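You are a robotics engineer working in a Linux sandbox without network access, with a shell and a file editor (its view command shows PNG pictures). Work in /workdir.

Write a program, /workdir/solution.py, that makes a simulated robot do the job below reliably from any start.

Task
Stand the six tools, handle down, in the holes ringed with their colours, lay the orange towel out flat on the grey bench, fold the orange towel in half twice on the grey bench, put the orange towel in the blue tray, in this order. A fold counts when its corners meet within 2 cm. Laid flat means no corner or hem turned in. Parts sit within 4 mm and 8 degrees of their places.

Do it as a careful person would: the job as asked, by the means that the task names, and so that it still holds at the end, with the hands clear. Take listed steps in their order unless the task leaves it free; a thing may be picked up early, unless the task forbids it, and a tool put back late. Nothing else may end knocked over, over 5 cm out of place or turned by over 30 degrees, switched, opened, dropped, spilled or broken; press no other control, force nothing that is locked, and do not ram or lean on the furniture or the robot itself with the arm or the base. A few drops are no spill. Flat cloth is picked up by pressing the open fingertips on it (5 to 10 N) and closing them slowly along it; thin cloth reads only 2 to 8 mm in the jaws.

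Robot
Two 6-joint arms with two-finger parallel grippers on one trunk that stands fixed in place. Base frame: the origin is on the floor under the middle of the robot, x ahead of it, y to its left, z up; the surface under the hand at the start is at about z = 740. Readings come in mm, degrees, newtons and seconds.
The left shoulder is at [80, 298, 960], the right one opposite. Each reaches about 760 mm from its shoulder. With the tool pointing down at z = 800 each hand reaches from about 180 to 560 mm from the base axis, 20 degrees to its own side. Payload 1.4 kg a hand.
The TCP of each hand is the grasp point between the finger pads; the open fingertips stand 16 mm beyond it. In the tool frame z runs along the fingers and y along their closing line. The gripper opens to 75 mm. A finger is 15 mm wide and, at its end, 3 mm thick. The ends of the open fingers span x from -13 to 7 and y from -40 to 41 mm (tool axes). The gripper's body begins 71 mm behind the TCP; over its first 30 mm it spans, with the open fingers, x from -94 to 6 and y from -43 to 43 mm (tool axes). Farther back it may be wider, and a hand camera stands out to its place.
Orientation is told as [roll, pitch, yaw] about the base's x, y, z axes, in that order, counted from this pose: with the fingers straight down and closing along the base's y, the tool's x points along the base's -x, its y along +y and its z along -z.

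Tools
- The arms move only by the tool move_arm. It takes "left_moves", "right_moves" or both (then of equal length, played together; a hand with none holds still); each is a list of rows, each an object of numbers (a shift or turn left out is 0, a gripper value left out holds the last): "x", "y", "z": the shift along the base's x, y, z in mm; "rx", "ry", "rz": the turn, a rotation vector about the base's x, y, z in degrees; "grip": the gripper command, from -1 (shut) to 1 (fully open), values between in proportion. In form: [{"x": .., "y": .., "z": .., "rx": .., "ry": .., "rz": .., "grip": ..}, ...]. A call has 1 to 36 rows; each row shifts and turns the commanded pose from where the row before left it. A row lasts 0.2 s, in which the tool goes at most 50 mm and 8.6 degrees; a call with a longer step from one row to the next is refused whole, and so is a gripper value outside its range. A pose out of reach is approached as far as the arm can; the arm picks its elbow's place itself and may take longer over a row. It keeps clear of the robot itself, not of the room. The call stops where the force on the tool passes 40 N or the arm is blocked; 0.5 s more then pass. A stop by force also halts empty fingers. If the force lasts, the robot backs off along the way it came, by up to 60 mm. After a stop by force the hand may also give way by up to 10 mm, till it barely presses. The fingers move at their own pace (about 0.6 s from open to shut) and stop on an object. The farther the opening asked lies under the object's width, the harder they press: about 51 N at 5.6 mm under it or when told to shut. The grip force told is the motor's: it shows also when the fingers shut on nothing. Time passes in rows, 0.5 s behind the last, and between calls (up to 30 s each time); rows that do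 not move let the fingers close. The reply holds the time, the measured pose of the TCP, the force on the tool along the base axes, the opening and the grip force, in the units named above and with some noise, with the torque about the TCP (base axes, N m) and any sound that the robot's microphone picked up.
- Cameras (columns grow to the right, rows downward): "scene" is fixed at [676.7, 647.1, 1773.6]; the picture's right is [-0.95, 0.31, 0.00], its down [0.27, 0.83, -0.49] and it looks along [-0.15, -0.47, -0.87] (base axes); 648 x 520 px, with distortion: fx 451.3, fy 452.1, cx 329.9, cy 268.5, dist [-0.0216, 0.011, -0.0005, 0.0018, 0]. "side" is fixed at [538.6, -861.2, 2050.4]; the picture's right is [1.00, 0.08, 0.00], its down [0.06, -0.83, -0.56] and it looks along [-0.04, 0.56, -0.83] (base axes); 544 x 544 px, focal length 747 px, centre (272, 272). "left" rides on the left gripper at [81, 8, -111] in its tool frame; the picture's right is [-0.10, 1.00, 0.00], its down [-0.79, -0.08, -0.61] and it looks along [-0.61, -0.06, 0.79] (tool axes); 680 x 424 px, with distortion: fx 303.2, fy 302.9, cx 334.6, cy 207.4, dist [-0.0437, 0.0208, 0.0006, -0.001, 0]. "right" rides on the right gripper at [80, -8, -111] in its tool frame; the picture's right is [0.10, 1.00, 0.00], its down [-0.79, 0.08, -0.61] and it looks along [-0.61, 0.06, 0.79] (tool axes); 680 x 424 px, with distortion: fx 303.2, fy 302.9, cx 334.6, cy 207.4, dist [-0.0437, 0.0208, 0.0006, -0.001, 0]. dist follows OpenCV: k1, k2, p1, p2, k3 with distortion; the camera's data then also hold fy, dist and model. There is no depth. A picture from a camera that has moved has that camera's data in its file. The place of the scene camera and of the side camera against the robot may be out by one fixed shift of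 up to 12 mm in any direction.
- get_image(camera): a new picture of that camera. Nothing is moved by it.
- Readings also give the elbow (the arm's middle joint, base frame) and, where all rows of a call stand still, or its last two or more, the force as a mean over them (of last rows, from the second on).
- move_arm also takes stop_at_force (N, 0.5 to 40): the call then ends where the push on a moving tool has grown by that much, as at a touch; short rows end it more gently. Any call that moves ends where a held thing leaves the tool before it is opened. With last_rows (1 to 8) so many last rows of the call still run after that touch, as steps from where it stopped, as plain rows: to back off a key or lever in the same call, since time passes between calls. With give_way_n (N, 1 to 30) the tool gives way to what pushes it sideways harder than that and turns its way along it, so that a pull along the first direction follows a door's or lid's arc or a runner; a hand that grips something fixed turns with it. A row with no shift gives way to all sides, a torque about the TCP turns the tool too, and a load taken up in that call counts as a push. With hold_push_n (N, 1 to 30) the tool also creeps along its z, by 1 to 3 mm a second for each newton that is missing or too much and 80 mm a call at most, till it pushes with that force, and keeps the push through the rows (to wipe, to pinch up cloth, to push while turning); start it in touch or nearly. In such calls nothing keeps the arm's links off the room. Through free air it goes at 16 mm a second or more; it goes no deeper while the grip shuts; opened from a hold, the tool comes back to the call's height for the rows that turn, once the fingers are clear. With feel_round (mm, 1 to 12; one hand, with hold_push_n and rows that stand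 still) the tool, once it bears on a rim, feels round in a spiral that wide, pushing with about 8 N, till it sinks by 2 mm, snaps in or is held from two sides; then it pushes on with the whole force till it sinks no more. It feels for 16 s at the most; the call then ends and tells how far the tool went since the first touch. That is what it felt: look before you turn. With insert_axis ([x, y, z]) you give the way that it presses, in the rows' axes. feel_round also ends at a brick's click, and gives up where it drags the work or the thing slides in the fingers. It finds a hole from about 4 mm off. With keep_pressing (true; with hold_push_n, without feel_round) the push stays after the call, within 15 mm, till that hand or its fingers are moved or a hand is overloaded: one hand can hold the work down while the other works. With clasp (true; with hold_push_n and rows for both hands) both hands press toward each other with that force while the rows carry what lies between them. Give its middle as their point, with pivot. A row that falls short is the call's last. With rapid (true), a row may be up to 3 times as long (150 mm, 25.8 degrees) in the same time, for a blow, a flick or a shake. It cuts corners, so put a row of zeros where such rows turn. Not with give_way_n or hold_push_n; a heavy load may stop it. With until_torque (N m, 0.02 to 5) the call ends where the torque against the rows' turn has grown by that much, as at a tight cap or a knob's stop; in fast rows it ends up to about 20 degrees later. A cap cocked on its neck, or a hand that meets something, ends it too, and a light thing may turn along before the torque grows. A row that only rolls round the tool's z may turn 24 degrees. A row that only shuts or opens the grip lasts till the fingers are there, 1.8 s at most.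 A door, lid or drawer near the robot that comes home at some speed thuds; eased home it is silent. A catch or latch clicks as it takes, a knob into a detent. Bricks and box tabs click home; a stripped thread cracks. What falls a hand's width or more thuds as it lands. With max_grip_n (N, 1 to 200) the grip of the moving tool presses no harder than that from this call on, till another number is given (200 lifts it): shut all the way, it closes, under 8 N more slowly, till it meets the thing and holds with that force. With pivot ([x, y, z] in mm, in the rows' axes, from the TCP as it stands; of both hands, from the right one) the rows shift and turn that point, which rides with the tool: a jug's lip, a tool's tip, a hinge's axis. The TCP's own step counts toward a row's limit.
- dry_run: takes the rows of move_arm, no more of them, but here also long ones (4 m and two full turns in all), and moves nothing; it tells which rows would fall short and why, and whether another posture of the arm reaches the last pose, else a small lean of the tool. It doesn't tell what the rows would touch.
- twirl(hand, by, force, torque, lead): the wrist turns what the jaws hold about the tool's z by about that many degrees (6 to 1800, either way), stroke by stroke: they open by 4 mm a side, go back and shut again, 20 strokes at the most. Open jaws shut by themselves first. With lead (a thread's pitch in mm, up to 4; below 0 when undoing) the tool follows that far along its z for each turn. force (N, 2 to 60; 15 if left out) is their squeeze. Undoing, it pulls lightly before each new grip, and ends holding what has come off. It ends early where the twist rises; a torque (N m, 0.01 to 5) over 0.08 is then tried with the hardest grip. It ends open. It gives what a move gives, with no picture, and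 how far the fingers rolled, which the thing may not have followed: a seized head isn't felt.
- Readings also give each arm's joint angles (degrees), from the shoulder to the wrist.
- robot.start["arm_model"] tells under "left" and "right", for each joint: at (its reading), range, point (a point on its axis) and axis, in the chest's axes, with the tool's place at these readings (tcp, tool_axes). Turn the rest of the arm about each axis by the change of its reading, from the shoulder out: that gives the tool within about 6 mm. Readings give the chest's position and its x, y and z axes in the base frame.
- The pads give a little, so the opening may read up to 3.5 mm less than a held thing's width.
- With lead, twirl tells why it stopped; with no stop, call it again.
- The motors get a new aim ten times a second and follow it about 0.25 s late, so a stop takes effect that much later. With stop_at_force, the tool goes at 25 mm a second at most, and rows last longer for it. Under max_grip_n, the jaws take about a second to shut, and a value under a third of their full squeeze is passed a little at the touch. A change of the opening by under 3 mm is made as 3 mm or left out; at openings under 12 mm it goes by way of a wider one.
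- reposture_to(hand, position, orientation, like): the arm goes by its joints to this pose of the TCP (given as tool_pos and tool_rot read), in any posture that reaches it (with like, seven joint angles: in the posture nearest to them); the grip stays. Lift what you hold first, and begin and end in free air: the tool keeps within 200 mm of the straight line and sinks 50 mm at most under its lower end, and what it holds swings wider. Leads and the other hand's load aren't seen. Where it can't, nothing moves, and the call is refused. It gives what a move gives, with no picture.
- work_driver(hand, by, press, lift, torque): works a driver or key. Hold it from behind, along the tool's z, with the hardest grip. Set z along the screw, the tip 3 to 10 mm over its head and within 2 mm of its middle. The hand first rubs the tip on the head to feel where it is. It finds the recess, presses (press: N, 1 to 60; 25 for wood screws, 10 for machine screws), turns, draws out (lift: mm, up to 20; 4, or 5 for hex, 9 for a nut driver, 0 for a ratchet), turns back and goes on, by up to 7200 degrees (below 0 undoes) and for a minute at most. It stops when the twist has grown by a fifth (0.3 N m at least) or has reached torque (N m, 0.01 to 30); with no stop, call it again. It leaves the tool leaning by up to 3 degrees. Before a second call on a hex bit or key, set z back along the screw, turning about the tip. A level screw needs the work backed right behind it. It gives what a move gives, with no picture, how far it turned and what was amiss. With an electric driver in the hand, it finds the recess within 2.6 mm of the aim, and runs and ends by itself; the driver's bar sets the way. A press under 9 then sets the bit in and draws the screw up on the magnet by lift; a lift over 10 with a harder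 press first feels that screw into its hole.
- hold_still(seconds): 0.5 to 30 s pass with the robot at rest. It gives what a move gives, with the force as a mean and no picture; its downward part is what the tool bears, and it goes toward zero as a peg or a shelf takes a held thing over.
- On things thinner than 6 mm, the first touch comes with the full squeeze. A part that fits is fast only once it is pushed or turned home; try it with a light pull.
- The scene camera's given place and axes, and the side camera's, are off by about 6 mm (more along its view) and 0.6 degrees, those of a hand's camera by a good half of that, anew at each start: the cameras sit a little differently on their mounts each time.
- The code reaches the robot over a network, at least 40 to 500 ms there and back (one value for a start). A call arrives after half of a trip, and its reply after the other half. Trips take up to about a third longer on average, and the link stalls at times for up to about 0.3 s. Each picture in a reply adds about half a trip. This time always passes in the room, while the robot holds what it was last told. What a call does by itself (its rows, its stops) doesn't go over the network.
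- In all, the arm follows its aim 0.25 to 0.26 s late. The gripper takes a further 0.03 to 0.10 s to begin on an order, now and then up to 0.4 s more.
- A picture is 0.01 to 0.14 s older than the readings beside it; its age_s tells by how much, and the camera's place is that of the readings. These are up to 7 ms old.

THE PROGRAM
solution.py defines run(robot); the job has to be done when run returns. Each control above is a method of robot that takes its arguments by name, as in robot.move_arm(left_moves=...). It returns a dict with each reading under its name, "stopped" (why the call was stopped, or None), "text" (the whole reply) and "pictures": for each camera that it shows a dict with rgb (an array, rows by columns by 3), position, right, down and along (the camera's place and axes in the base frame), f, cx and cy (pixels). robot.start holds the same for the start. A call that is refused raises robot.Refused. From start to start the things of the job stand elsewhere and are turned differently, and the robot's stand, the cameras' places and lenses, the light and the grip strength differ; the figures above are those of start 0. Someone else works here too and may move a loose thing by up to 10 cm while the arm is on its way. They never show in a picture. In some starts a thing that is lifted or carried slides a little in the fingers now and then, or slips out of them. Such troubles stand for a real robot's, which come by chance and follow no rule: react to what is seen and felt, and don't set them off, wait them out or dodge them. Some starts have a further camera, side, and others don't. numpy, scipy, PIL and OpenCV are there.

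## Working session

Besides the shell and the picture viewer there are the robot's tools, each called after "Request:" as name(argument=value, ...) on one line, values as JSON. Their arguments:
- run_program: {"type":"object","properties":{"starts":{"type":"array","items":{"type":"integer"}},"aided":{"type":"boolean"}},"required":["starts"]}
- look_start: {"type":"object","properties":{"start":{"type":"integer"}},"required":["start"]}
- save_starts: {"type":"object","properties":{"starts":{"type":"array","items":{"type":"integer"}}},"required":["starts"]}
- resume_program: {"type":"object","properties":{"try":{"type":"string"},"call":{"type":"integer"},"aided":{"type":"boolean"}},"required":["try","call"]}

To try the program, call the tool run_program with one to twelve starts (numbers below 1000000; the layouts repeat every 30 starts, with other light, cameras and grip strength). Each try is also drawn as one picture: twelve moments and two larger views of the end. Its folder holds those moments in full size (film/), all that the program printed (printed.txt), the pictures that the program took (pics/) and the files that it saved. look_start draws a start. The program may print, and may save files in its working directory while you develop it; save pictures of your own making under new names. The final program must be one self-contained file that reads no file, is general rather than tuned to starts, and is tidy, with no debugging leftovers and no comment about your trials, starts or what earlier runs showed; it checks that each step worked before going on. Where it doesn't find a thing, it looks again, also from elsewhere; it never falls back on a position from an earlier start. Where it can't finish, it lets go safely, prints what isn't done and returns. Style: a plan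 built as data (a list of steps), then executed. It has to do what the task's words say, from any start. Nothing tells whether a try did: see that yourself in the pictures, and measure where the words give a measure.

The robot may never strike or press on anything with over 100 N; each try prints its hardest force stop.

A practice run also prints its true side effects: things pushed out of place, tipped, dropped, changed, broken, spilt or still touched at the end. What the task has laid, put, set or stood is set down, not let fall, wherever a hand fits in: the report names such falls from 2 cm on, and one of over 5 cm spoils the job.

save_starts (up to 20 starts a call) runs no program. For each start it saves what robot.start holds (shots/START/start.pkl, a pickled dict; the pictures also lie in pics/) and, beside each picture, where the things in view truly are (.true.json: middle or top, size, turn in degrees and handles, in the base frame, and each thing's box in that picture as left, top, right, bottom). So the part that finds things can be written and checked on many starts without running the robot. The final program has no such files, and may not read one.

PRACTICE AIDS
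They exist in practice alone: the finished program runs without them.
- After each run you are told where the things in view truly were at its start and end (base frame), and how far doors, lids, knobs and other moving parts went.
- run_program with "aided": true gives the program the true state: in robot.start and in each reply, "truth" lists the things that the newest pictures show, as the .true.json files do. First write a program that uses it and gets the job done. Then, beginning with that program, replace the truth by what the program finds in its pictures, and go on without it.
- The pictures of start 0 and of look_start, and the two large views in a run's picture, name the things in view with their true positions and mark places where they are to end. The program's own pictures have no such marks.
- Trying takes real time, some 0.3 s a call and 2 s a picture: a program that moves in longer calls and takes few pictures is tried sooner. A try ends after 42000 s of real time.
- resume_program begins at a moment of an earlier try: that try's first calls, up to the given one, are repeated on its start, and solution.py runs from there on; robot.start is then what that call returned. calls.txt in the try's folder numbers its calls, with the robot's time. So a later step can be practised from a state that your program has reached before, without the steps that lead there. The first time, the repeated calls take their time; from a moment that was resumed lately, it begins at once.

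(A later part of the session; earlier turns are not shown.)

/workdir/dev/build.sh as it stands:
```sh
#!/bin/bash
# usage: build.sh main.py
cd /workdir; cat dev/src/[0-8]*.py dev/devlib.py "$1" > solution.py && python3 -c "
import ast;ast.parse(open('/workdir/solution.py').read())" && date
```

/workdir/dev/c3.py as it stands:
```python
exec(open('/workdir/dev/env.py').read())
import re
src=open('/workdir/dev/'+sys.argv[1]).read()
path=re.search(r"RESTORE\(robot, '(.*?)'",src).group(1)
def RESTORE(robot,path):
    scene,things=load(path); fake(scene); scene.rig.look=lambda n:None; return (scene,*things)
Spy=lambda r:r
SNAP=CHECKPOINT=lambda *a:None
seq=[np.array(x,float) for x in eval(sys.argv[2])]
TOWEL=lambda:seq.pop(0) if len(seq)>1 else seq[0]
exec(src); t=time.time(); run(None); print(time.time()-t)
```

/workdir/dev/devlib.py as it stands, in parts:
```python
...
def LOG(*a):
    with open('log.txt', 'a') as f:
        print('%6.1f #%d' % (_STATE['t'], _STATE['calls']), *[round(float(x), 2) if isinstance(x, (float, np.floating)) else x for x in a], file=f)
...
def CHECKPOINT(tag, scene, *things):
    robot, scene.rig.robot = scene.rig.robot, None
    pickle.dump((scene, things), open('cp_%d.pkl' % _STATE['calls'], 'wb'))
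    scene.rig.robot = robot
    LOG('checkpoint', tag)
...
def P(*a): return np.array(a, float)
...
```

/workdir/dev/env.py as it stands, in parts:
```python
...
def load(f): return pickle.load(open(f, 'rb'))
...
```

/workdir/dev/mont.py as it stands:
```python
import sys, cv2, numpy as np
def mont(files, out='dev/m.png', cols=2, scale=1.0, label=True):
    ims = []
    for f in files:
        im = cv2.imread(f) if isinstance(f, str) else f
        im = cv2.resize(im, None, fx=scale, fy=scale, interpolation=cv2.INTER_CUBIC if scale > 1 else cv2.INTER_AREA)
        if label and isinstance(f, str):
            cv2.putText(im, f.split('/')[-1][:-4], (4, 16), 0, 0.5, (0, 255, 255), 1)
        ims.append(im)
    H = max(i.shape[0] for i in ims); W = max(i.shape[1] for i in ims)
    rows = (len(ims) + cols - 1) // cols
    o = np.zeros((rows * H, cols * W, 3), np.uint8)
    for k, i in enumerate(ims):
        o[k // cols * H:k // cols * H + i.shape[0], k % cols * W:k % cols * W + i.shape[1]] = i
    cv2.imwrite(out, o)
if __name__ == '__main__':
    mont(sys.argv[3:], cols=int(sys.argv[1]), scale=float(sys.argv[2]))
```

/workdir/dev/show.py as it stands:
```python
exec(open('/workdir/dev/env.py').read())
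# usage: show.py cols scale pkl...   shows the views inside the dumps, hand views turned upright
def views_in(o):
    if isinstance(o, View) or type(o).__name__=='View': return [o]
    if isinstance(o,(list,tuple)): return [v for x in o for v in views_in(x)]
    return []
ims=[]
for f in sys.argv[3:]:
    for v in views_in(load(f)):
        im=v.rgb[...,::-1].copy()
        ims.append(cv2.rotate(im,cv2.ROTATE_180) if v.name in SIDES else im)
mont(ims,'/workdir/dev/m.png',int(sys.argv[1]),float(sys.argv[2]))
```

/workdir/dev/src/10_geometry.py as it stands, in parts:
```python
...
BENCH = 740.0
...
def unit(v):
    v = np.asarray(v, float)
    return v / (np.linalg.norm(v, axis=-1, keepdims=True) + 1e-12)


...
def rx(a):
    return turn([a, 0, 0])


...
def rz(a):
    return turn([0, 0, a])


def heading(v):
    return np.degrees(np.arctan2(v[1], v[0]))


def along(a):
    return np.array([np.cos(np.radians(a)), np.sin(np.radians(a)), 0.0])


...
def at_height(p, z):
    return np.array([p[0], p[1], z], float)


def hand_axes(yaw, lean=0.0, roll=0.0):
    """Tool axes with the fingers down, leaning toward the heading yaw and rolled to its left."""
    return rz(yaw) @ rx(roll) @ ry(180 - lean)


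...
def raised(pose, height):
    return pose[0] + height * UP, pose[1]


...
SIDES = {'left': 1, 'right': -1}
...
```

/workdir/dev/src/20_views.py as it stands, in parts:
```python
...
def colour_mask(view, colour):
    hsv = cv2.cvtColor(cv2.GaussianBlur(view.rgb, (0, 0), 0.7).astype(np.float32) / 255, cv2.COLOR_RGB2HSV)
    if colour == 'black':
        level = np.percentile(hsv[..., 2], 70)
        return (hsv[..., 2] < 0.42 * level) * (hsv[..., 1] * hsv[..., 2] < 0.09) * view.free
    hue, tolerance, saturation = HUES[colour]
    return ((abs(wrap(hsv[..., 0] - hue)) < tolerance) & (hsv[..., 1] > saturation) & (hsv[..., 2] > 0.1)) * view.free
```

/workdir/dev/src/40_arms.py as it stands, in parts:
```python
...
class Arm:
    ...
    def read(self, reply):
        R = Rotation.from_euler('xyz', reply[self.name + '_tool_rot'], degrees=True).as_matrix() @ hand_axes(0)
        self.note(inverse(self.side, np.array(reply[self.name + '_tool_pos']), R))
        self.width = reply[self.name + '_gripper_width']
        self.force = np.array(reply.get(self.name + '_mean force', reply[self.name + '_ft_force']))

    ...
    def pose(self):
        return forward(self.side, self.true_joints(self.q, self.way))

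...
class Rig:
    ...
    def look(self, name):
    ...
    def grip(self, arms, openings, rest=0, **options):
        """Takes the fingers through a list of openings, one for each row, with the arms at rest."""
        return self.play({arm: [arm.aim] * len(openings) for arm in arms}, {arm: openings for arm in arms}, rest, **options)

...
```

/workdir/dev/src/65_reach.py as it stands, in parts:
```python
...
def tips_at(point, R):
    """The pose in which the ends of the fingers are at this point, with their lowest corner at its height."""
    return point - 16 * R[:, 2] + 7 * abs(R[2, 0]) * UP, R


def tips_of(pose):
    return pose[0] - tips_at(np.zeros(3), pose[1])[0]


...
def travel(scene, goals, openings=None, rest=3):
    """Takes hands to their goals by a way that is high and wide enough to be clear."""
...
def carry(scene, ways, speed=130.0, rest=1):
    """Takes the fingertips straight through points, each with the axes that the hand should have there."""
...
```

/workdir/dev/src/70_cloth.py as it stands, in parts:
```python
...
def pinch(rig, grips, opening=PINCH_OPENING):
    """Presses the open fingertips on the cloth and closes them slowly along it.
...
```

View /workdir/dev/m.png

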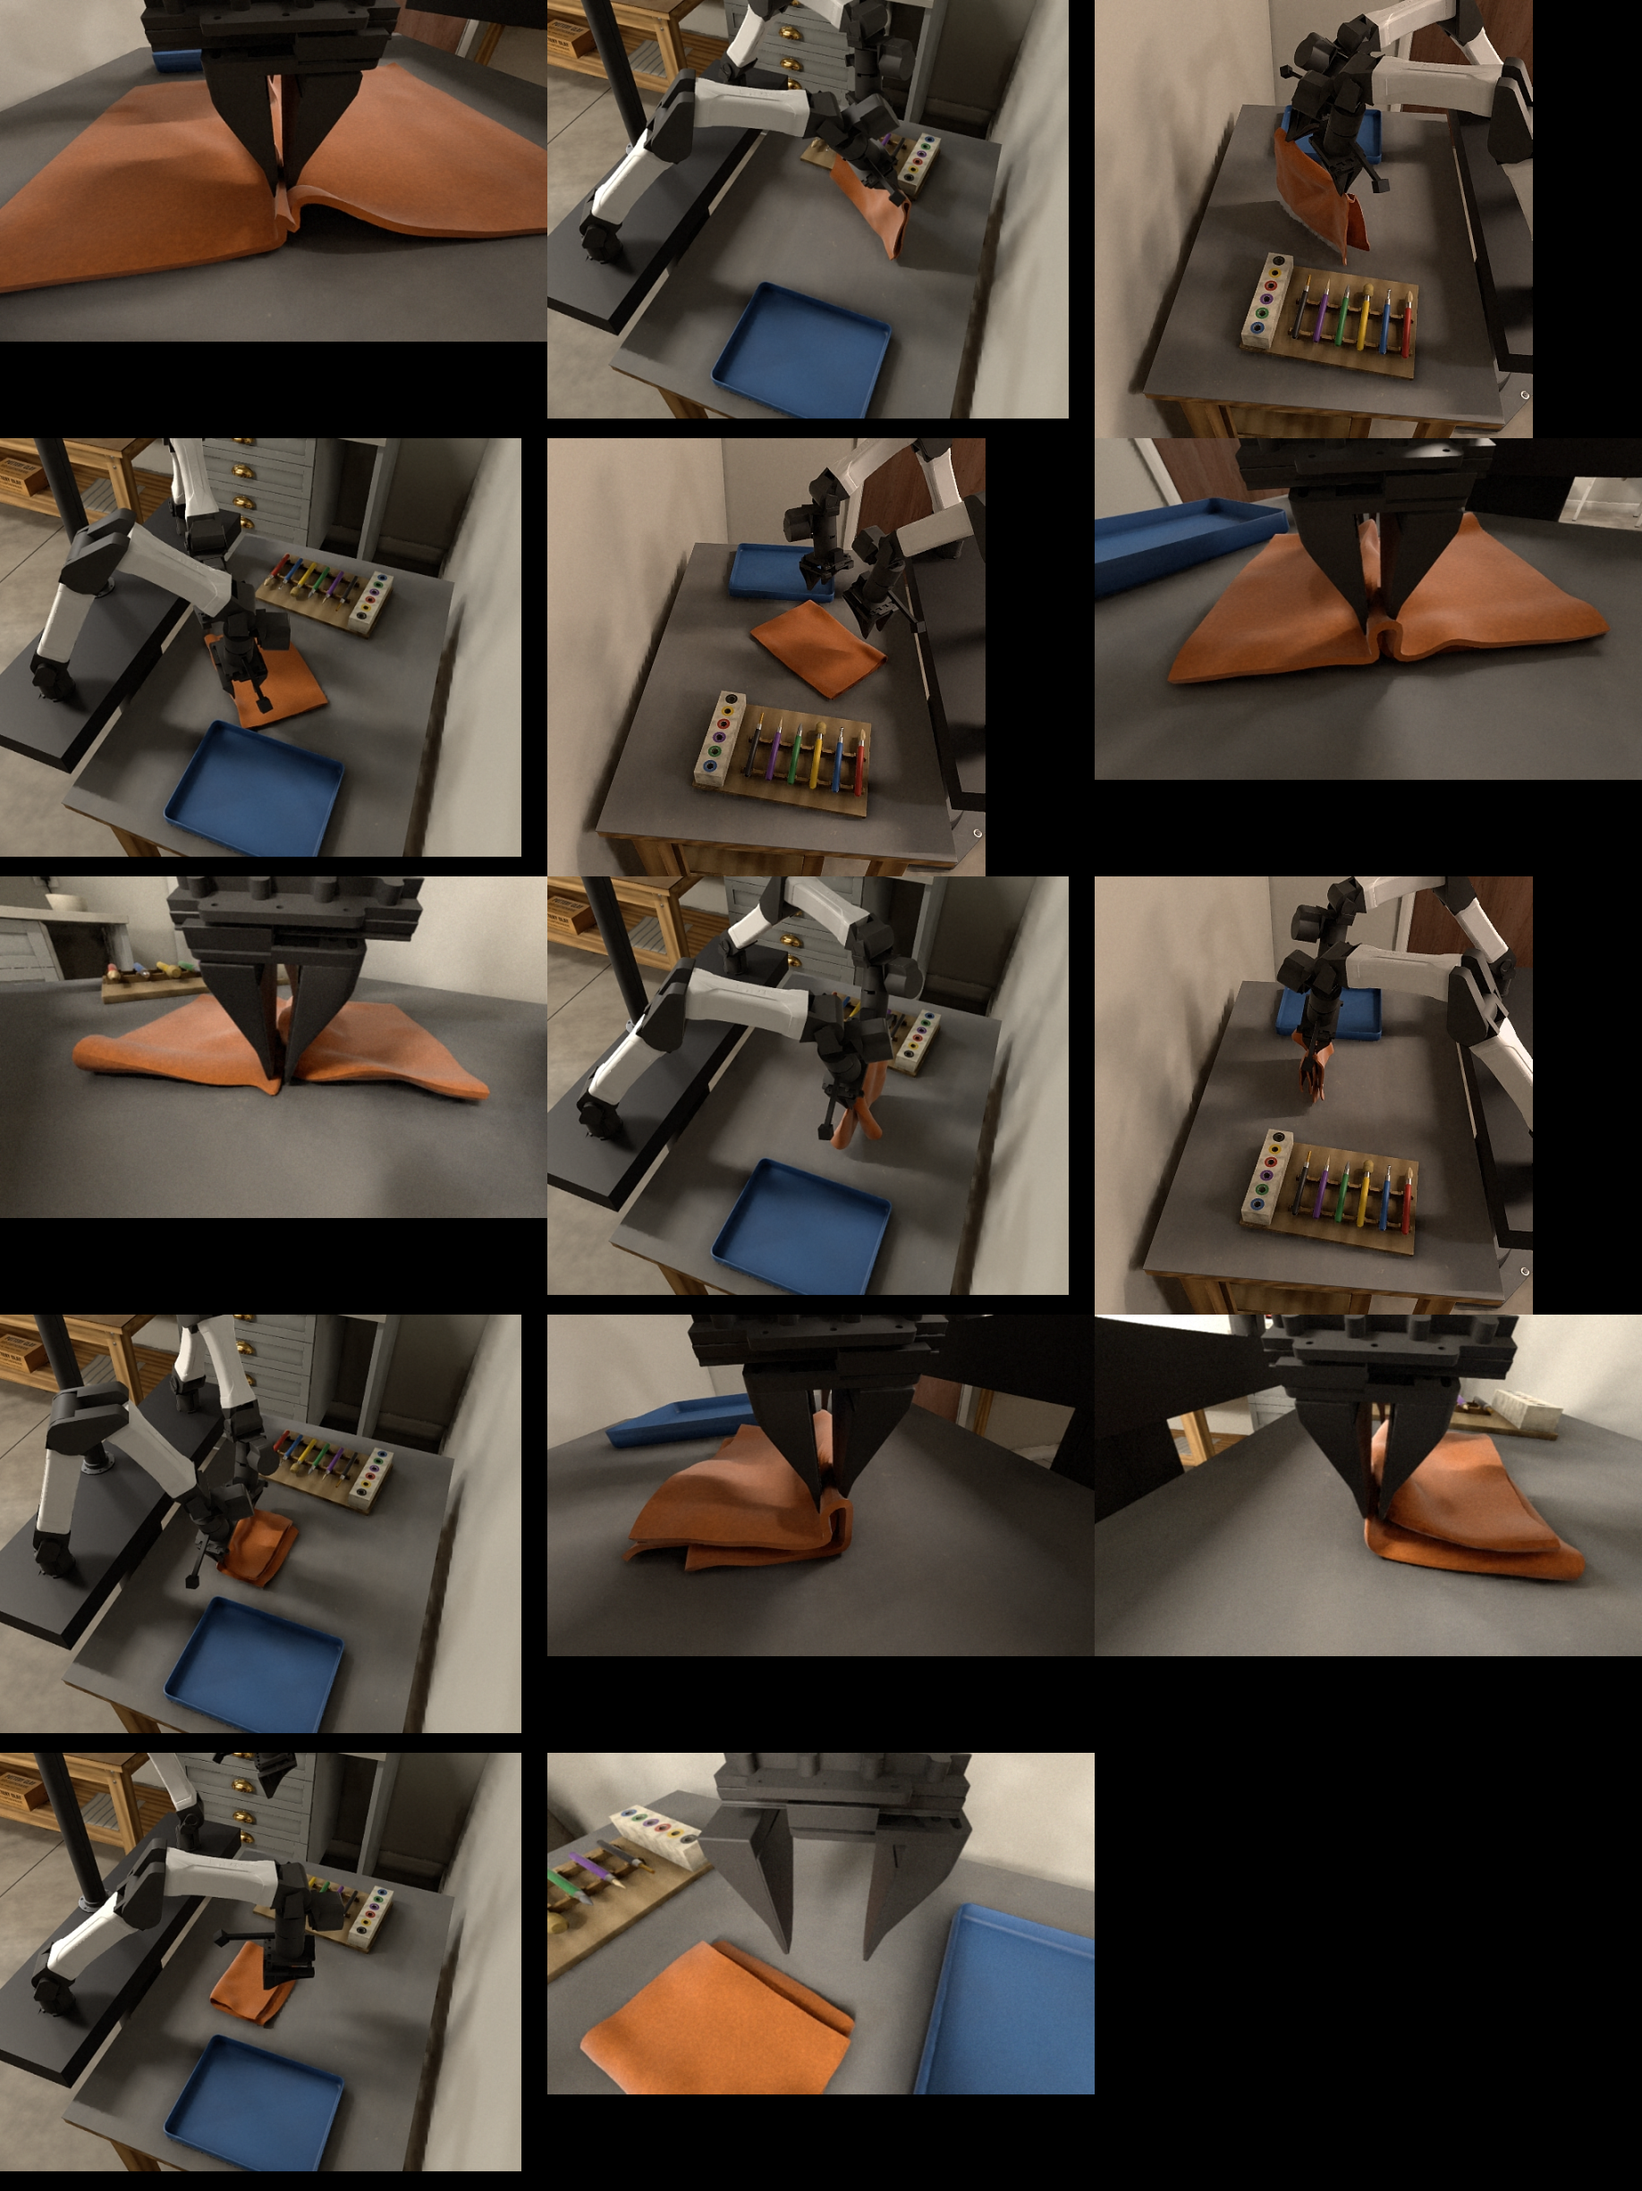

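```bash
cd /workdir; cat > dev/d2.py <<'E'
exec(open('/workdir/dev/env.py').read())
for c in (124,128):
    s,_=load('/workdir/runs/029_start6/cp_%d.pkl'%c)
    print(c,[(tips_of(a.pose),a.width) for a in s.rig.arms.values()])
ims=[]
for f,k in (('d004_shut',0),('d004_shut',1),('d006_down',1),('d006_down',2)):
    v=load('/workdir/runs/029_start6/%s.pkl'%f)[k]
    im=cv2.rotate(v.rgb[...,::-1].copy(),cv2.ROTATE_180)[150:340,60:660]
    ims.append(cv2.resize(im,None,fx=1.5,fy=1.5,interpolation=cv2.INTER_CUBIC))
v=load('/workdir/runs/029_start6/d005_hang.pkl')[1]
ims.append(cv2.resize(v.rgb[140:300,200:340,::-1].copy(),None,fx=3,fy=3,interpolation=cv2.INTER_CUBIC))
mont(ims,'/workdir/dev/m.png',2,1.0)
E
python3 dev/d2.py
```

```text
124 [(array([531.7,  59.4, 900.3]), 8.2), (array([528.3, -99.6, 899.9]), 6.7)]
128 [(array([341.6,  56.7, 760.9]), 8.2), (array([335.8, -99. , 760.1]), 6.7)]
```

View /workdir/dev/m.png

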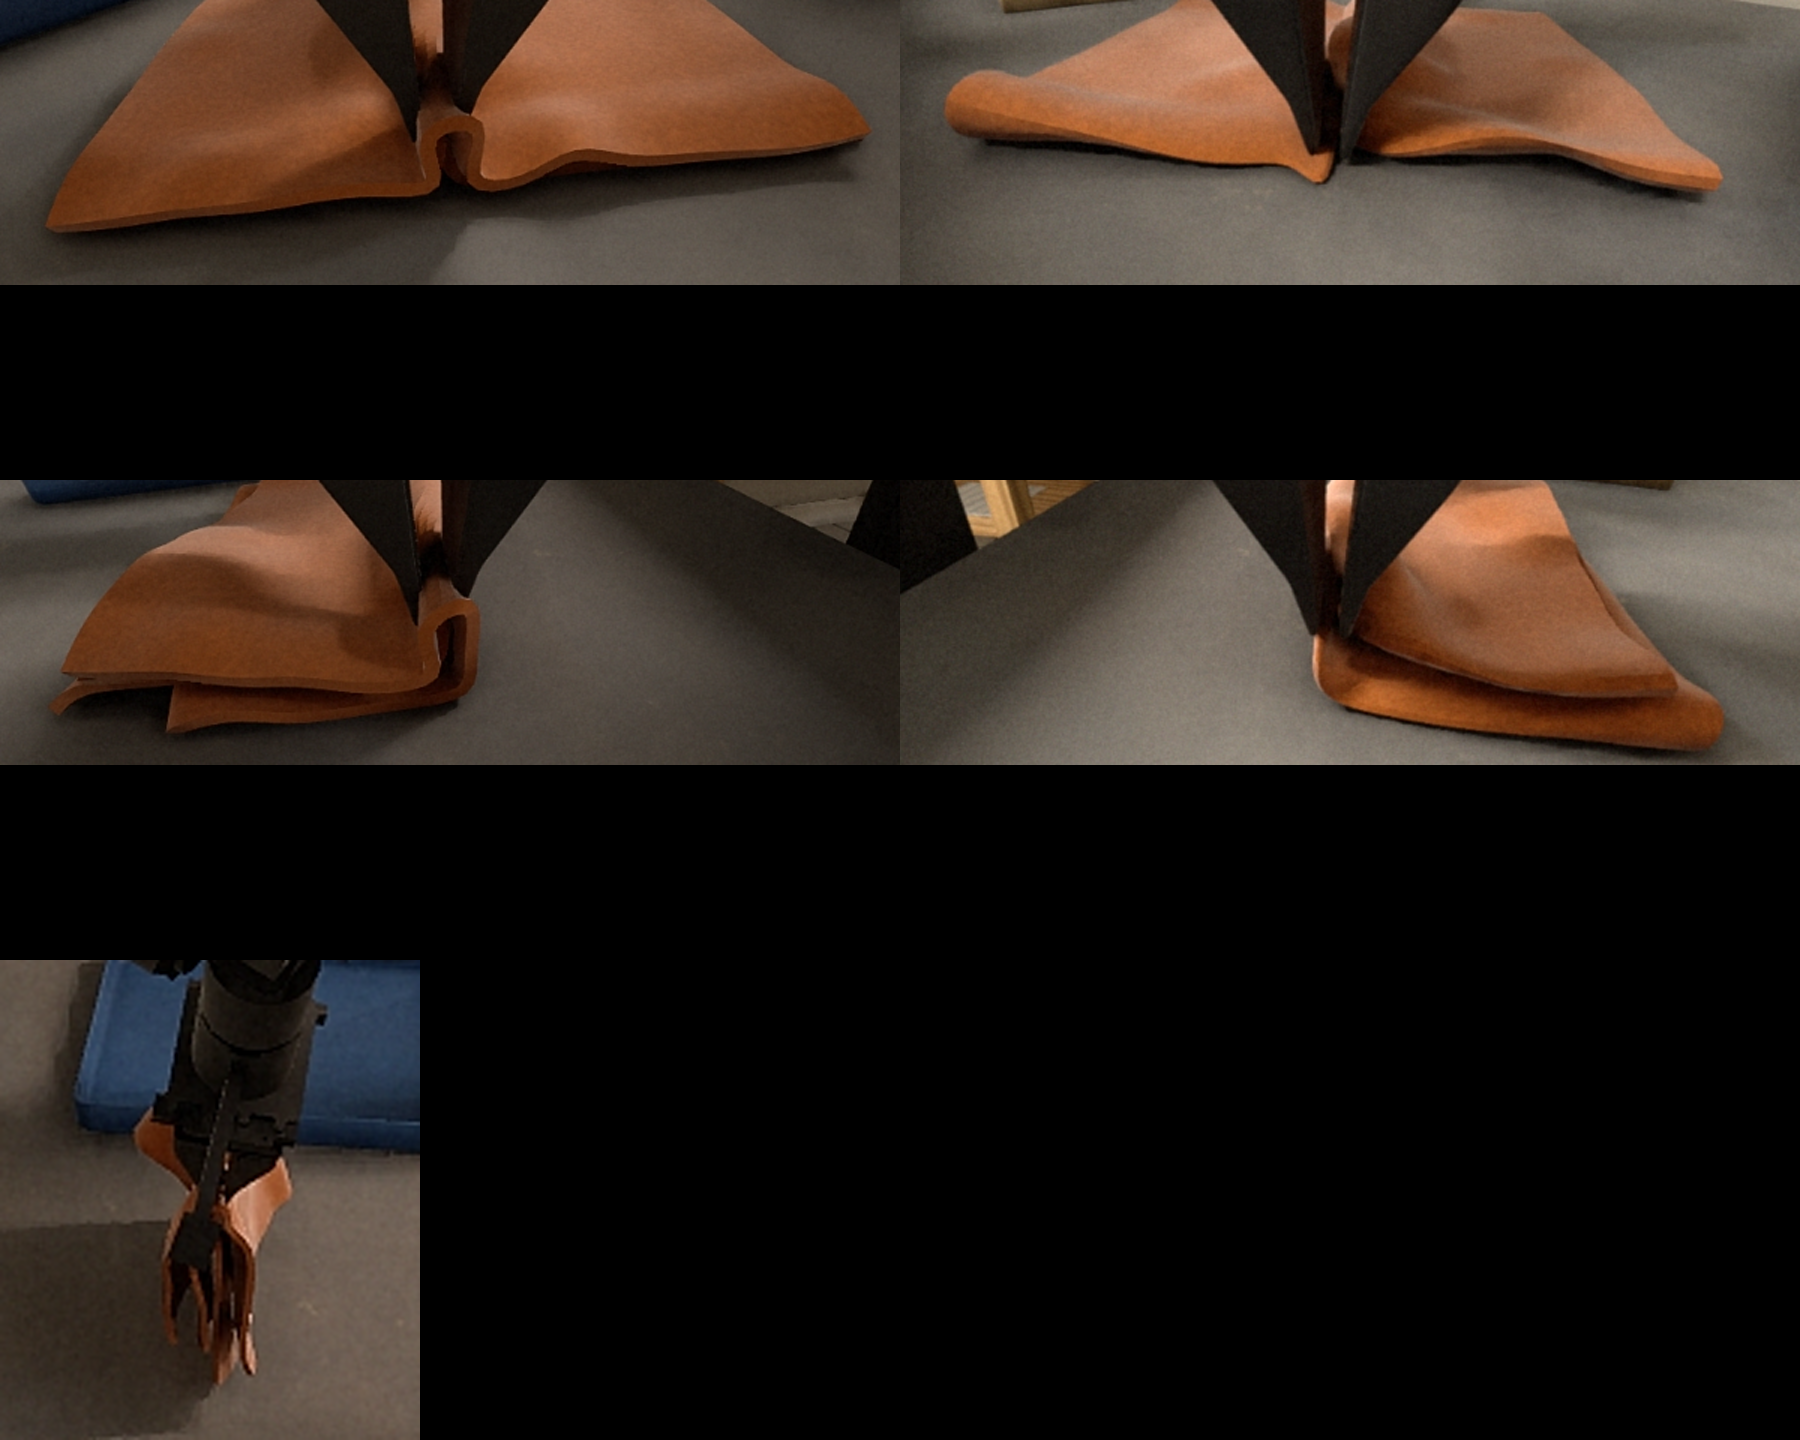

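```bash
cd /workdir; cat > dev/h.py <<'E'

def off(scene, arms, opening=35, by=(0, 0, 70)):
    scene.rig.grip(arms, [opening], rest=1)
    carry(scene, {a: [(tips_of(a.pose) + by, a.pose[1])] for a in arms}, rest=2)
def ridge(scene, gap, way, axes, **k):
    "way: (x, y, z, heading from the right hand to the left, tilt); axes at heading 0"
    return carry(scene, {a: [(P(x, y, z) + a.side * gap / 2 * along(h), rz(h) @ rx(-t) @ axes[a]) for x, y, z, h, t in way] for a in axes}, **k)
def drag(spine, h, profile, tilt=0):
    return [(*(spine + s * along(h - 90))[:2], BENCH + z, h, tilt) for s, z in profile]
def SPREAD():
    c = TOWEL()[:, :2]; return cdist(c, c).max()
E
cat > dev/t4.py <<'E'
def run(robot):
    robot = Spy(robot)
    scene, = RESTORE(robot, '/workdir/runs/029_start6/cp_124.pkl'); rig = scene.rig; L, R = rig.left, rig.right
    h = 90; spine = P(440, -20, 0); axes = {L: hand_axes(180, 20), R: hand_axes(0, 20)}; gap = 162
    for tilt in (55, 35):
        ridge(scene, gap, drag(spine, h, [(100, 170), (270 if tilt > 50 else 230, 155)], tilt), axes, speed=110, rest=4)
        SNAP(rig, 'hang', ['side', 'left'])
        ridge(scene, gap, drag(spine, h, [(125, 105), (65, 72), (22, 32), (0, 14)], tilt), axes, speed=90, rest=2)
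        SNAP(rig, 'down', ['left', 'right'])
        LOG(SPREAD(), [tips_of(a.pose) for a in axes])
    ridge(scene, gap, drag(spine, h, [(100, 170), (270, 155)], 60), axes, speed=110, rest=4)
    ridge(scene, gap, drag(spine, h, [(125, 105), (65, 72), (22, 32), (0, 14)], 60), axes, speed=90, rest=2)
    SNAP(rig, 'down', ['left', 'right'])
    off(scene, [L, R], 22, (-45, 0, 35))
    SNAP(rig, 'quarter', ['left', 'right'])
    LOG(SPREAD())
    CHECKPOINT('quarter', scene)
E
sed -i 's|cat dev/src/\[0-8\]\*.py dev/devlib.py "$1"|cat dev/src/[0-8]*.py dev/devlib.py dev/h.py "$1"|' dev/build.sh; sed -i "s|^exec(src)|exec(open('/workdir/dev/h.py').read()); exec(src)|" dev/c3.py
python3 dev/c3.py t4.py "[[(246,138,742),(264,-150,742),(679,-123,742),(648,172,742)]]" && dev/build.sh dev/t4.py
```

```text
   carry {'l': '-96/38/51/33 -100/57/45/26 -100/57/42/26 -100/57/39/26', 'r': '95/38/48/33 100/57/42/26 100/57/39/26 100/57/37/26'}
   carry {'l': '-100/57/42/24 -100/57/44/26 -100/57/42/26 -100/57/35/26 -100/57/30/20', 'r': '100/57/39/23 100/57/41/26 100/57/36/26 100/57/28/26 100/57/23/17'}
505.58 [array([439.1,  59.6, 754.2]), array([439.2, -99.6, 754. ])]
   carry {'l': '-98/48/47/25 -96/39/51/26 -96/39/48/26 -96/39/15/26', 'r': '98/48/40/25 96/39/47/26 96/39/44/26 96/39/26/26'}
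   carry {'l': '-96/39/47/24 -96/39/50/26 -96/39/53/26 -96/39/47/26 -96/39/42/26', 'r': '96/39/44/23 96/39/45/26 96/39/48/26 96/39/41/26 96/39/36/26'}
505.58 [array([439.2,  59.6, 754.1]), array([439.2, -99.6, 754. ])]
   carry {'l': '-99/50/45/25 -101/61/43/26 -101/61/40/26 -101/61/38/26', 'r': '98/50/38/24 101/61/40/26 101/61/37/26 101/61/36/26'}
   carry {'l': '-101/61/40/24 -101/61/42/26 -101/61/38/26 -101/61/26/26 -101/61/20/16', 'r': '101/61/37/23 101/61/39/26 101/61/34/26 101/61/20/26 101/61/13/10'}
   carry {'l': '-101/61/21/14', 'r': '101/61/14/10'}
505.58
2.767604351043701
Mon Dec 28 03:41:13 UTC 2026
```

Request:
resume_program(try="runs/029_start6", call=124, aided=true)

```text
start 6: the program ran to its end; ended at 260 s after 20 calls; force stops 0; side effects: none; picture: runs/030_start6/film.png
truly, at the start (base frame, mm): tool stand middle [601.0, 297.0, 772.0], turned -96.0 degrees; red mop brush middle [318.0, 330.0, 770.0], turned -6.0 degrees; blue ball stylus middle [361.0, 327.0, 770.0], turned -6.0 degrees; yellow sponge stick middle [403.0, 322.0, 770.0], turned -6.0 degrees; green rubber shaper middle [447.0, 320.0, 770.0], turned -6.0 degrees; purple liner brush middle [489.0, 312.0, 770.0], turned -6.0 degrees; black hole punch middle [532.0, 307.0, 770.0], turned -6.0 degrees; orange towel middle [459.0, 23.0, 762.0], its own corners [[385.0, 69.0, 743.0], [453.0, -39.0, 745.0], [578.0, -75.0, 747.0], [444.0, 84.0, 764.0]], 30% lying open; grey bench top [480.0, 15.0, 740.0], turned -90.0 degrees; blue tray top [511.0, -317.0, 744.0], turned -91.0 degrees; tool board middle [466.0, 312.0, 754.0], turned -96.0 degrees
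truly, at the end (base frame, mm): tool stand middle [601.0, 297.0, 772.0], turned -96.0 degrees; red mop brush middle [318.0, 330.0, 770.0], turned -6.0 degrees; blue ball stylus middle [361.0, 327.0, 770.0], turned -6.0 degrees; yellow sponge stick middle [403.0, 322.0, 770.0], turned -6.0 degrees; green rubber shaper middle [447.0, 320.0, 770.0], turned -6.0 degrees; purple liner brush middle [489.0, 312.0, 770.0], turned -6.0 degrees; black hole punch middle [532.0, 307.0, 770.0], turned -6.0 degrees; orange towel middle [495.0, -14.0, 751.0], its own corners [[595.0, 68.0, 743.0], [563.0, 77.0, 753.0], [545.0, 92.0, 756.0], [562.0, 82.0, 743.0]], 30% lying open; grey bench top [480.0, 15.0, 740.0], turned -90.0 degrees; blue tray top [511.0, -317.0, 744.0], turned -91.0 degrees; blue tray middle [511.0, -317.0, 755.0], turned -91.0 degrees; tool board middle [466.0, 312.0, 754.0], turned -96.0 degrees
```

```bash
cd /workdir; grep -v carry runs/030_start6/log.txt | cut -c1-330; cat > dev/crop.py <<'E'
exec(open('/workdir/dev/env.py').read())
ims=[]
for f in sys.argv[2:]:
    for v in load(f):
        if v.name in SIDES:
            ims.append(cv2.rotate(v.rgb[...,::-1].copy(),cv2.ROTATE_180)[110:400,40:640])
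        else:
            m=colour_mask(v,'orange')>0; n,l,s,c=cv2.connectedComponentsWithStats(m.astype(np.uint8)); k=1+s[1:,4].argmax(); x,y=c[k].astype(int)
            im=cv2.getRectSubPix(v.rgb[...,::-1].copy(),(300,145),(float(x),float(y))); ims.append(cv2.resize(im,None,fx=2,fy=2,interpolation=cv2.INTER_CUBIC))
mont(ims,'/workdir/dev/m.png',int(sys.argv[1]),1.0)
E
python3 dev/crop.py 2 runs/030_start6/d*.pkl
```

```text
 228.0 #127 SNAP 1 hang [[697, 64, 743], [714, 68, 778], [730, 88, 804], [693, 76, 761]] 0.1 911.0 {}
 233.8 #130 SNAP 2 down [[590, 70, 743], [558, 78, 753], [542, 91, 757], [558, 84, 743]] 0.29 777.0 {}
 233.8 #130 52.39 [array([440.2,  59. , 755.5]), array([ 436.9, -100.3,  752.4])]
 239.9 #133 SNAP 3 hang [[657, 65, 750], [673, 64, 784], [703, 85, 808], [651, 79, 774]] 0.12 924.0 {}
 245.4 #136 SNAP 4 down [[591, 70, 743], [561, 77, 753], [547, 90, 757], [555, 83, 743]] 0.28 782.0 {}
 245.4 #136 48.33 [array([445.8,  57.3, 759. ]), array([440.6, -99.8, 755. ])]
 256.9 #140 SNAP 5 down [[593, 69, 743], [561, 78, 753], [543, 92, 757], [560, 82, 743]] 0.29 777.0 {}
 259.9 #144 SNAP 6 quarter [[595, 68, 743], [563, 77, 753], [545, 92, 756], [562, 82, 743]] 0.3 776.0 {}
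 259.9 #144 55.46
 259.9 #144 checkpoint quarter
```

View /workdir/dev/m.png

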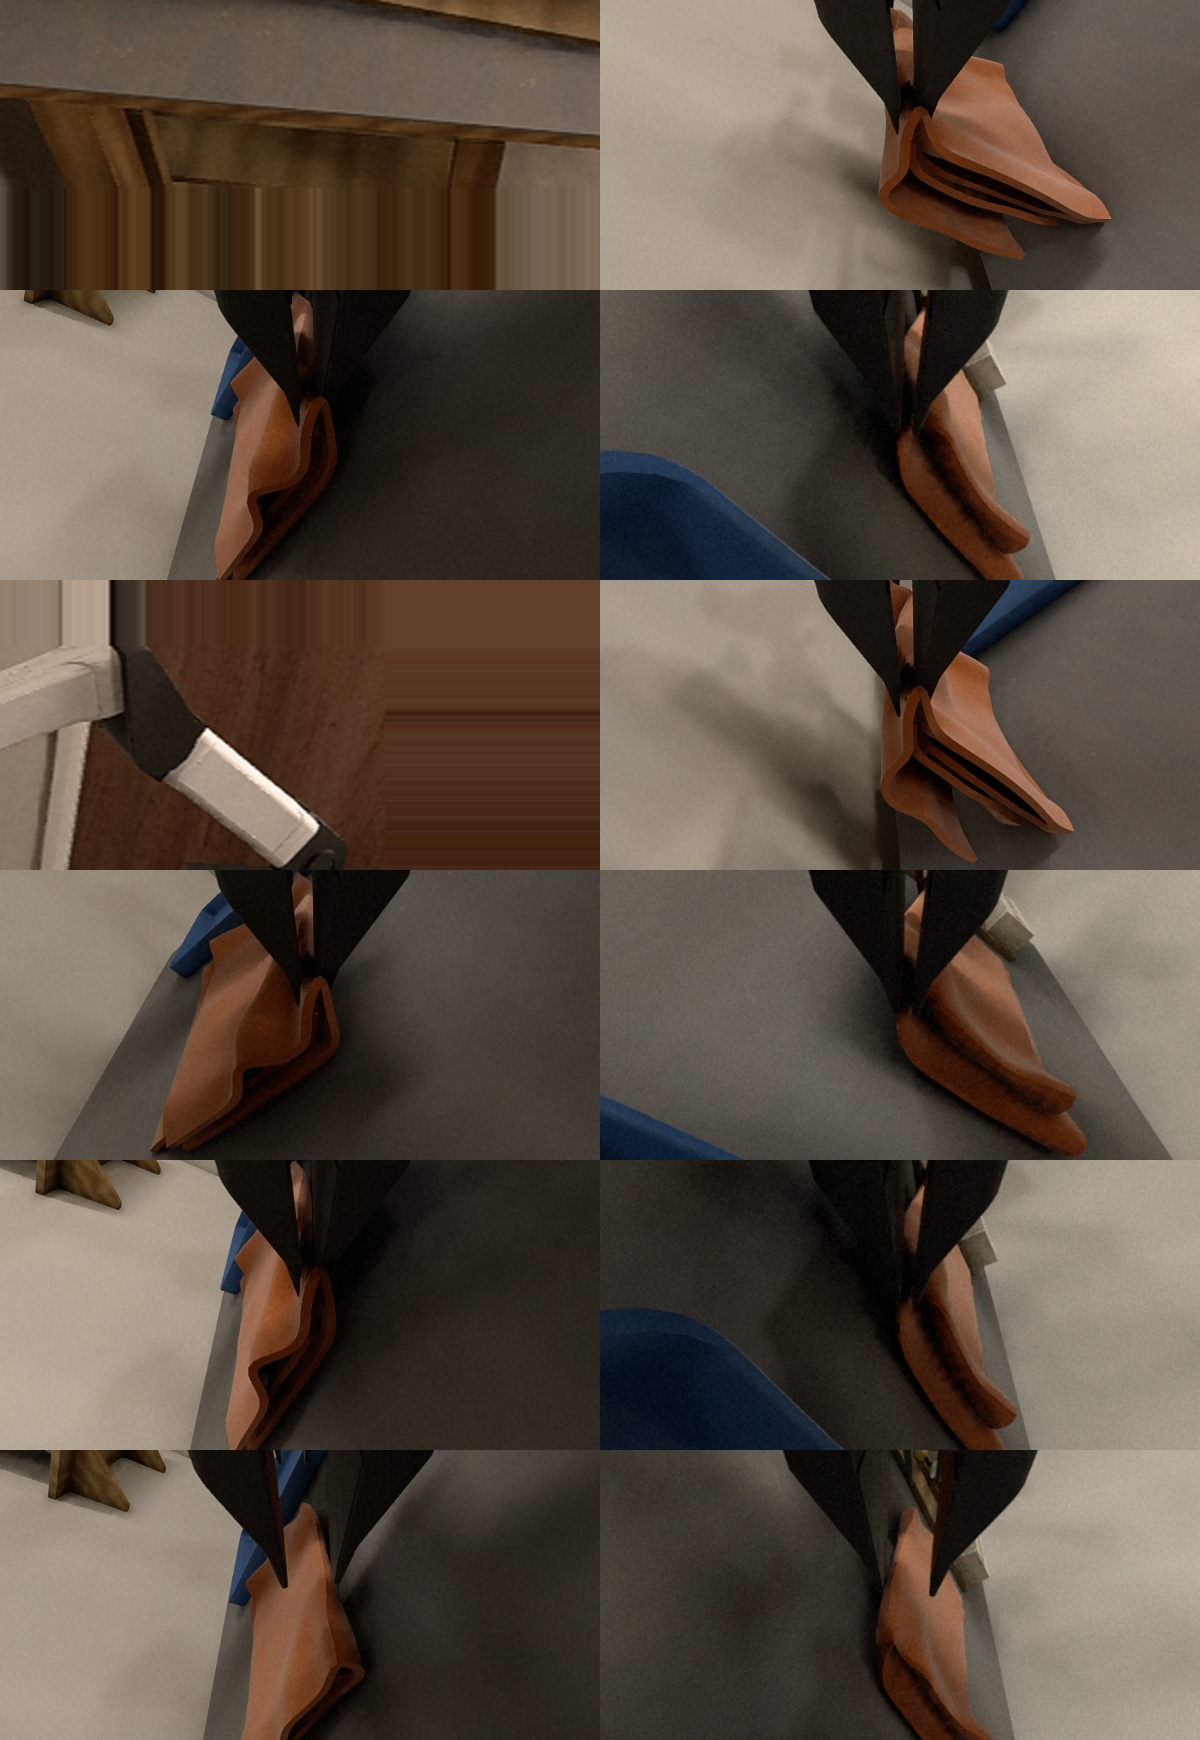

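```bash
cd /workdir; cat > dev/t4.py <<'E'
def run(robot):
    robot = Spy(robot)
    scene, = RESTORE(robot, '/workdir/runs/029_start6/cp_124.pkl'); rig = scene.rig; L, R = rig.left, rig.right
    h = 90; spine = P(440, -20, 0); axes = {L: hand_axes(180, 20), R: hand_axes(0, 20)}
    for gap in (174, 186):
        ridge(scene, gap, drag(spine, h, [(100, 175), (240, 165)], 50), axes, speed=150, rest=3)
        SNAP(rig, 'hang', ['left'])
        LOG([(tips_of(a.pose), a.width, a.force) for a in axes])
        ridge(scene, gap, drag(spine, h, [(125, 105), (65, 72), (22, 32), (0, 14)], 50), axes, speed=130, rest=2)
        SNAP(rig, 'down', ['left'])
        LOG(SPREAD(), [(tips_of(a.pose), a.width) for a in axes])
E
dev/build.sh dev/t4.py
```

```text
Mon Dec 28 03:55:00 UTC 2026
```

Request:
resume_program(try="runs/029_start6", call=124, aided=true)

```text
start 6: the program ran to its end; ended at 241 s after 8 calls; force stops 0; side effects: class towel is still touched; picture: runs/031_start6/film.png
truly, at the start (base frame, mm): tool stand middle [601.0, 297.0, 772.0], turned -96.0 degrees; red mop brush middle [318.0, 330.0, 770.0], turned -6.0 degrees; blue ball stylus middle [361.0, 327.0, 770.0], turned -6.0 degrees; yellow sponge stick middle [403.0, 322.0, 770.0], turned -6.0 degrees; green rubber shaper middle [447.0, 320.0, 770.0], turned -6.0 degrees; purple liner brush middle [489.0, 312.0, 770.0], turned -6.0 degrees; black hole punch middle [532.0, 307.0, 770.0], turned -6.0 degrees; orange towel middle [459.0, 23.0, 762.0], its own corners [[385.0, 69.0, 743.0], [453.0, -39.0, 745.0], [578.0, -75.0, 747.0], [444.0, 84.0, 764.0]], 30% lying open; grey bench top [480.0, 15.0, 740.0], turned -90.0 degrees; blue tray top [511.0, -317.0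, 744.0], turned -91.0 degrees; tool board middle [466.0, 312.0, 754.0], turned -96.0 degrees
truly, at the end (base frame, mm): tool stand middle [601.0, 297.0, 772.0], turned -96.0 degrees; red mop brush middle [318.0, 330.0, 770.0], turned -6.0 degrees; blue ball stylus middle [361.0, 327.0, 770.0], turned -6.0 degrees; yellow sponge stick middle [403.0, 322.0, 770.0], turned -6.0 degrees; green rubber shaper middle [447.0, 320.0, 770.0], turned -6.0 degrees; purple liner brush middle [489.0, 312.0, 770.0], turned -6.0 degrees; black hole punch middle [532.0, 307.0, 770.0], turned -6.0 degrees; orange towel middle [491.0, -13.0, 754.0], its own corners [[584.0, 74.0, 745.0], [553.0, 80.0, 753.0], [535.0, 93.0, 757.0], [555.0, 85.0, 743.0]], 28% lying open; grey bench top [480.0, 15.0, 740.0], turned -90.0 degrees; blue tray top [511.0, -317.0, 744.0], turned -91.0 degrees; blue tray middle [511.0, -317.0, 755.0], turned -91.0 degrees; tool board middle [466.0, 312.0, 754.0], turned -96.0 degrees
```

```bash
cd /workdir; grep -v carry runs/031_start6/log.txt | cut -c1-330; python3 dev/show.py 2 1 runs/031_start6/d*.pkl
```

```text
 227.2 #126 SNAP 1 hang [[698, 65, 752], [694, 73, 788], [698, 88, 812], [666, 78, 772]] 0.09 922.0 {}
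 227.2 #126 [(array([675.7,  62.5, 901.2]), 7.6, array([-5.5,  1.7, -0.3])), (array([ 676.3, -102.8,  901.7]), 6.3, array([-5.5, -1.3, -0.5]))]
 231.8 #128 SNAP 2 down [[586, 73, 745], [555, 79, 753], [540, 91, 757], [558, 83, 743]] 0.28 779.0 {}
 231.8 #128 49.4 [(array([441.4,  60.2, 756.4]), 7.6), (array([ 438.3, -104.4,  752.8]), 6.3)]
 236.5 #130 SNAP 3 hang [[714, 64, 757], [705, 72, 791], [702, 86, 814], [679, 78, 774]] 0.1 926.0 {}
 236.5 #130 [(array([676.3,  63.1, 903.1]), 7.3, array([-5.4,  1.3, -0.5])), (array([ 675.2, -102.4,  903.2]), 6.3, array([-5.1, -0.4, -0.5]))]
 241.1 #132 SNAP 4 down [[584, 74, 745], [553, 80, 753], [535, 93, 757], [555, 85, 743]] 0.28 780.0 {}
 241.1 #132 52.55 [(array([440.1,  62.4, 757.2]), 7.3), (array([ 438.6, -105.2,  753.7]), 6.3)]
```

View /workdir/dev/m.png

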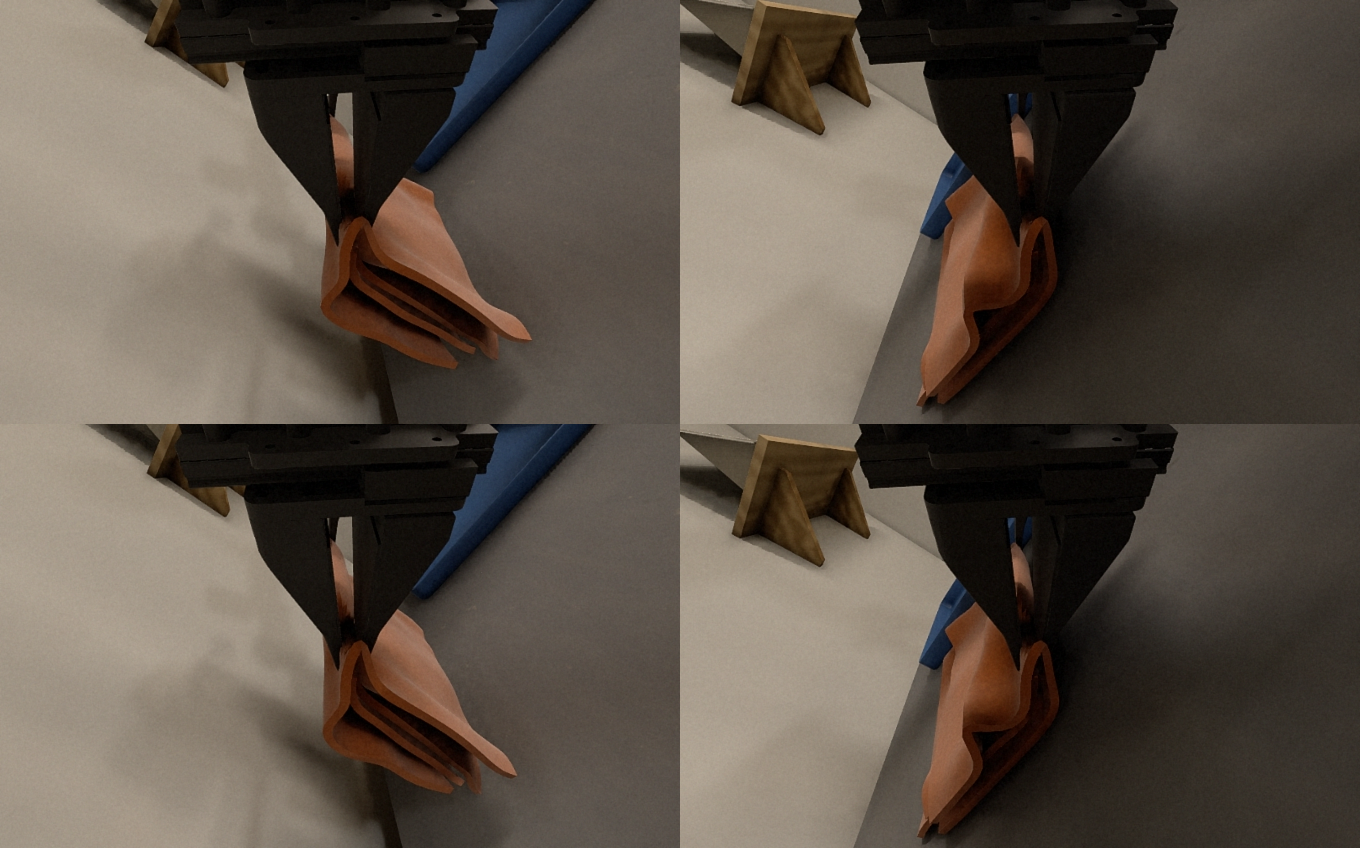

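```bash
cd /workdir; cat > dev/t4.py <<'E'
def run(robot):
    global PINCH_FORCE
    robot = Spy(robot)
    scene, = RESTORE(robot, '/workdir/runs/029_start6/cp_114.pkl'); rig = scene.rig; L, R = rig.left, rig.right
    rig.look('scene'); c = TOWEL()
    PINCH_FORCE = 10; opening = 54
    u = unit((c[0] + c[3] - c[1] - c[2]) * [1, 1, 0]); y = heading(u) - 90; gap = 150
    m = at_height(c.mean(0) - 99 * along(y), BENCH)
    axes = {L: hand_axes(180, 18), R: hand_axes(0, 28)}
    grips = {k: (tips_at(m + k.side * gap / 2 * along(y), rz(y) @ axes[k]), np.zeros(3)) for k in axes}
    travel(scene, {a: raised(p, 50) for a, (p, _) in grips.items()}, openings={L: opening, R: opening})
    pinch(rig, grips, opening)
    SNAP(rig, 'shut', ['left', 'right'])
    LOG([(tips_of(a.pose), a.width, a.force) for a in axes])
    h = 90; spine = P(390, -20, 0); axes = {L: hand_axes(180, 22), R: hand_axes(0, 24)}
    ridge(scene, gap, [(m[0], m[1], 910, y, 0)], axes, speed=130, rest=3)
    SNAP(rig, 'hang', ['left'])
    LOG([(tips_of(a.pose), a.width, a.force) for a in axes])
    ridge(scene, gap, drag(spine, h, [(260, 160)], 30), axes, speed=150, rest=2)
    ridge(scene, gap, drag(spine, h, [(125, 110), (65, 75), (22, 32), (0, 14)], 30), axes, speed=130, rest=2)
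    SNAP(rig, 'down', ['left'])
    LOG(SPREAD(), [(tips_of(a.pose), a.width) for a in axes])
E
dev/build.sh dev/t4.py; cat > dev/last.sh <<'E'
#!/bin/bash
cd /workdir; r=$(ls -d runs/* | tail -1); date; echo $r; grep -v "carry\|travel" $r/log.txt | cut -c1-${3:-300}; python3 dev/show.py ${1:-2} ${2:-1} $r/d*.pkl
E
chmod +x dev/last.sh
```

```text
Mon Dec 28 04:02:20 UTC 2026
```

Request:
resume_program(try="runs/029_start6", call=114, aided=true)

```text
start 6: the program ran to its end; ended at 228 s after 13 calls; force stops 0; side effects: class towel is still touched; picture: runs/032_start6/film.png
truly, at the start (base frame, mm): tool stand middle [601.0, 297.0, 772.0], turned -96.0 degrees; red mop brush middle [318.0, 330.0, 770.0], turned -6.0 degrees; blue ball stylus middle [361.0, 327.0, 770.0], turned -6.0 degrees; yellow sponge stick middle [403.0, 322.0, 770.0], turned -6.0 degrees; green rubber shaper middle [447.0, 320.0, 770.0], turned -6.0 degrees; purple liner brush middle [489.0, 312.0, 770.0], turned -6.0 degrees; black hole punch middle [532.0, 307.0, 770.0], turned -6.0 degrees; orange towel middle [459.0, 23.0, 762.0], its own corners [[385.0, 69.0, 743.0], [453.0, -39.0, 745.0], [578.0, -75.0, 747.0], [444.0, 84.0, 764.0]], 30% lying open; grey bench top [480.0, 15.0, 740.0], turned -90.0 degrees; blue tray top [511.0, -317.0, 744.0], turned -91.0 degrees; tool board middle [466.0, 312.0, 754.0], turned -96.0 degrees
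truly, at the end (base frame, mm): tool stand middle [601.0, 297.0, 772.0], turned -96.0 degrees; red mop brush middle [318.0, 330.0, 770.0], turned -6.0 degrees; blue ball stylus middle [361.0, 327.0, 770.0], turned -6.0 degrees; yellow sponge stick middle [403.0, 322.0, 770.0], turned -6.0 degrees; green rubber shaper middle [447.0, 320.0, 770.0], turned -6.0 degrees; purple liner brush middle [489.0, 312.0, 770.0], turned -6.0 degrees; black hole punch middle [532.0, 307.0, 770.0], turned -6.0 degrees; orange towel middle [454.0, -14.0, 753.0], its own corners [[528.0, 84.0, 743.0], [527.0, 75.0, 749.0], [503.0, 93.0, 749.0], [497.0, 87.0, 743.0]], 25% lying open; grey bench top [480.0, 15.0, 740.0], turned -90.0 degrees; blue tray top [511.0, -317.0, 744.0], turned -91.0 degrees; blue tray middle [511.0, -317.0, 755.0], turned -91.0 degrees; tool board middle [466.0, 312.0, 754.0], turned -96.0 degrees
```

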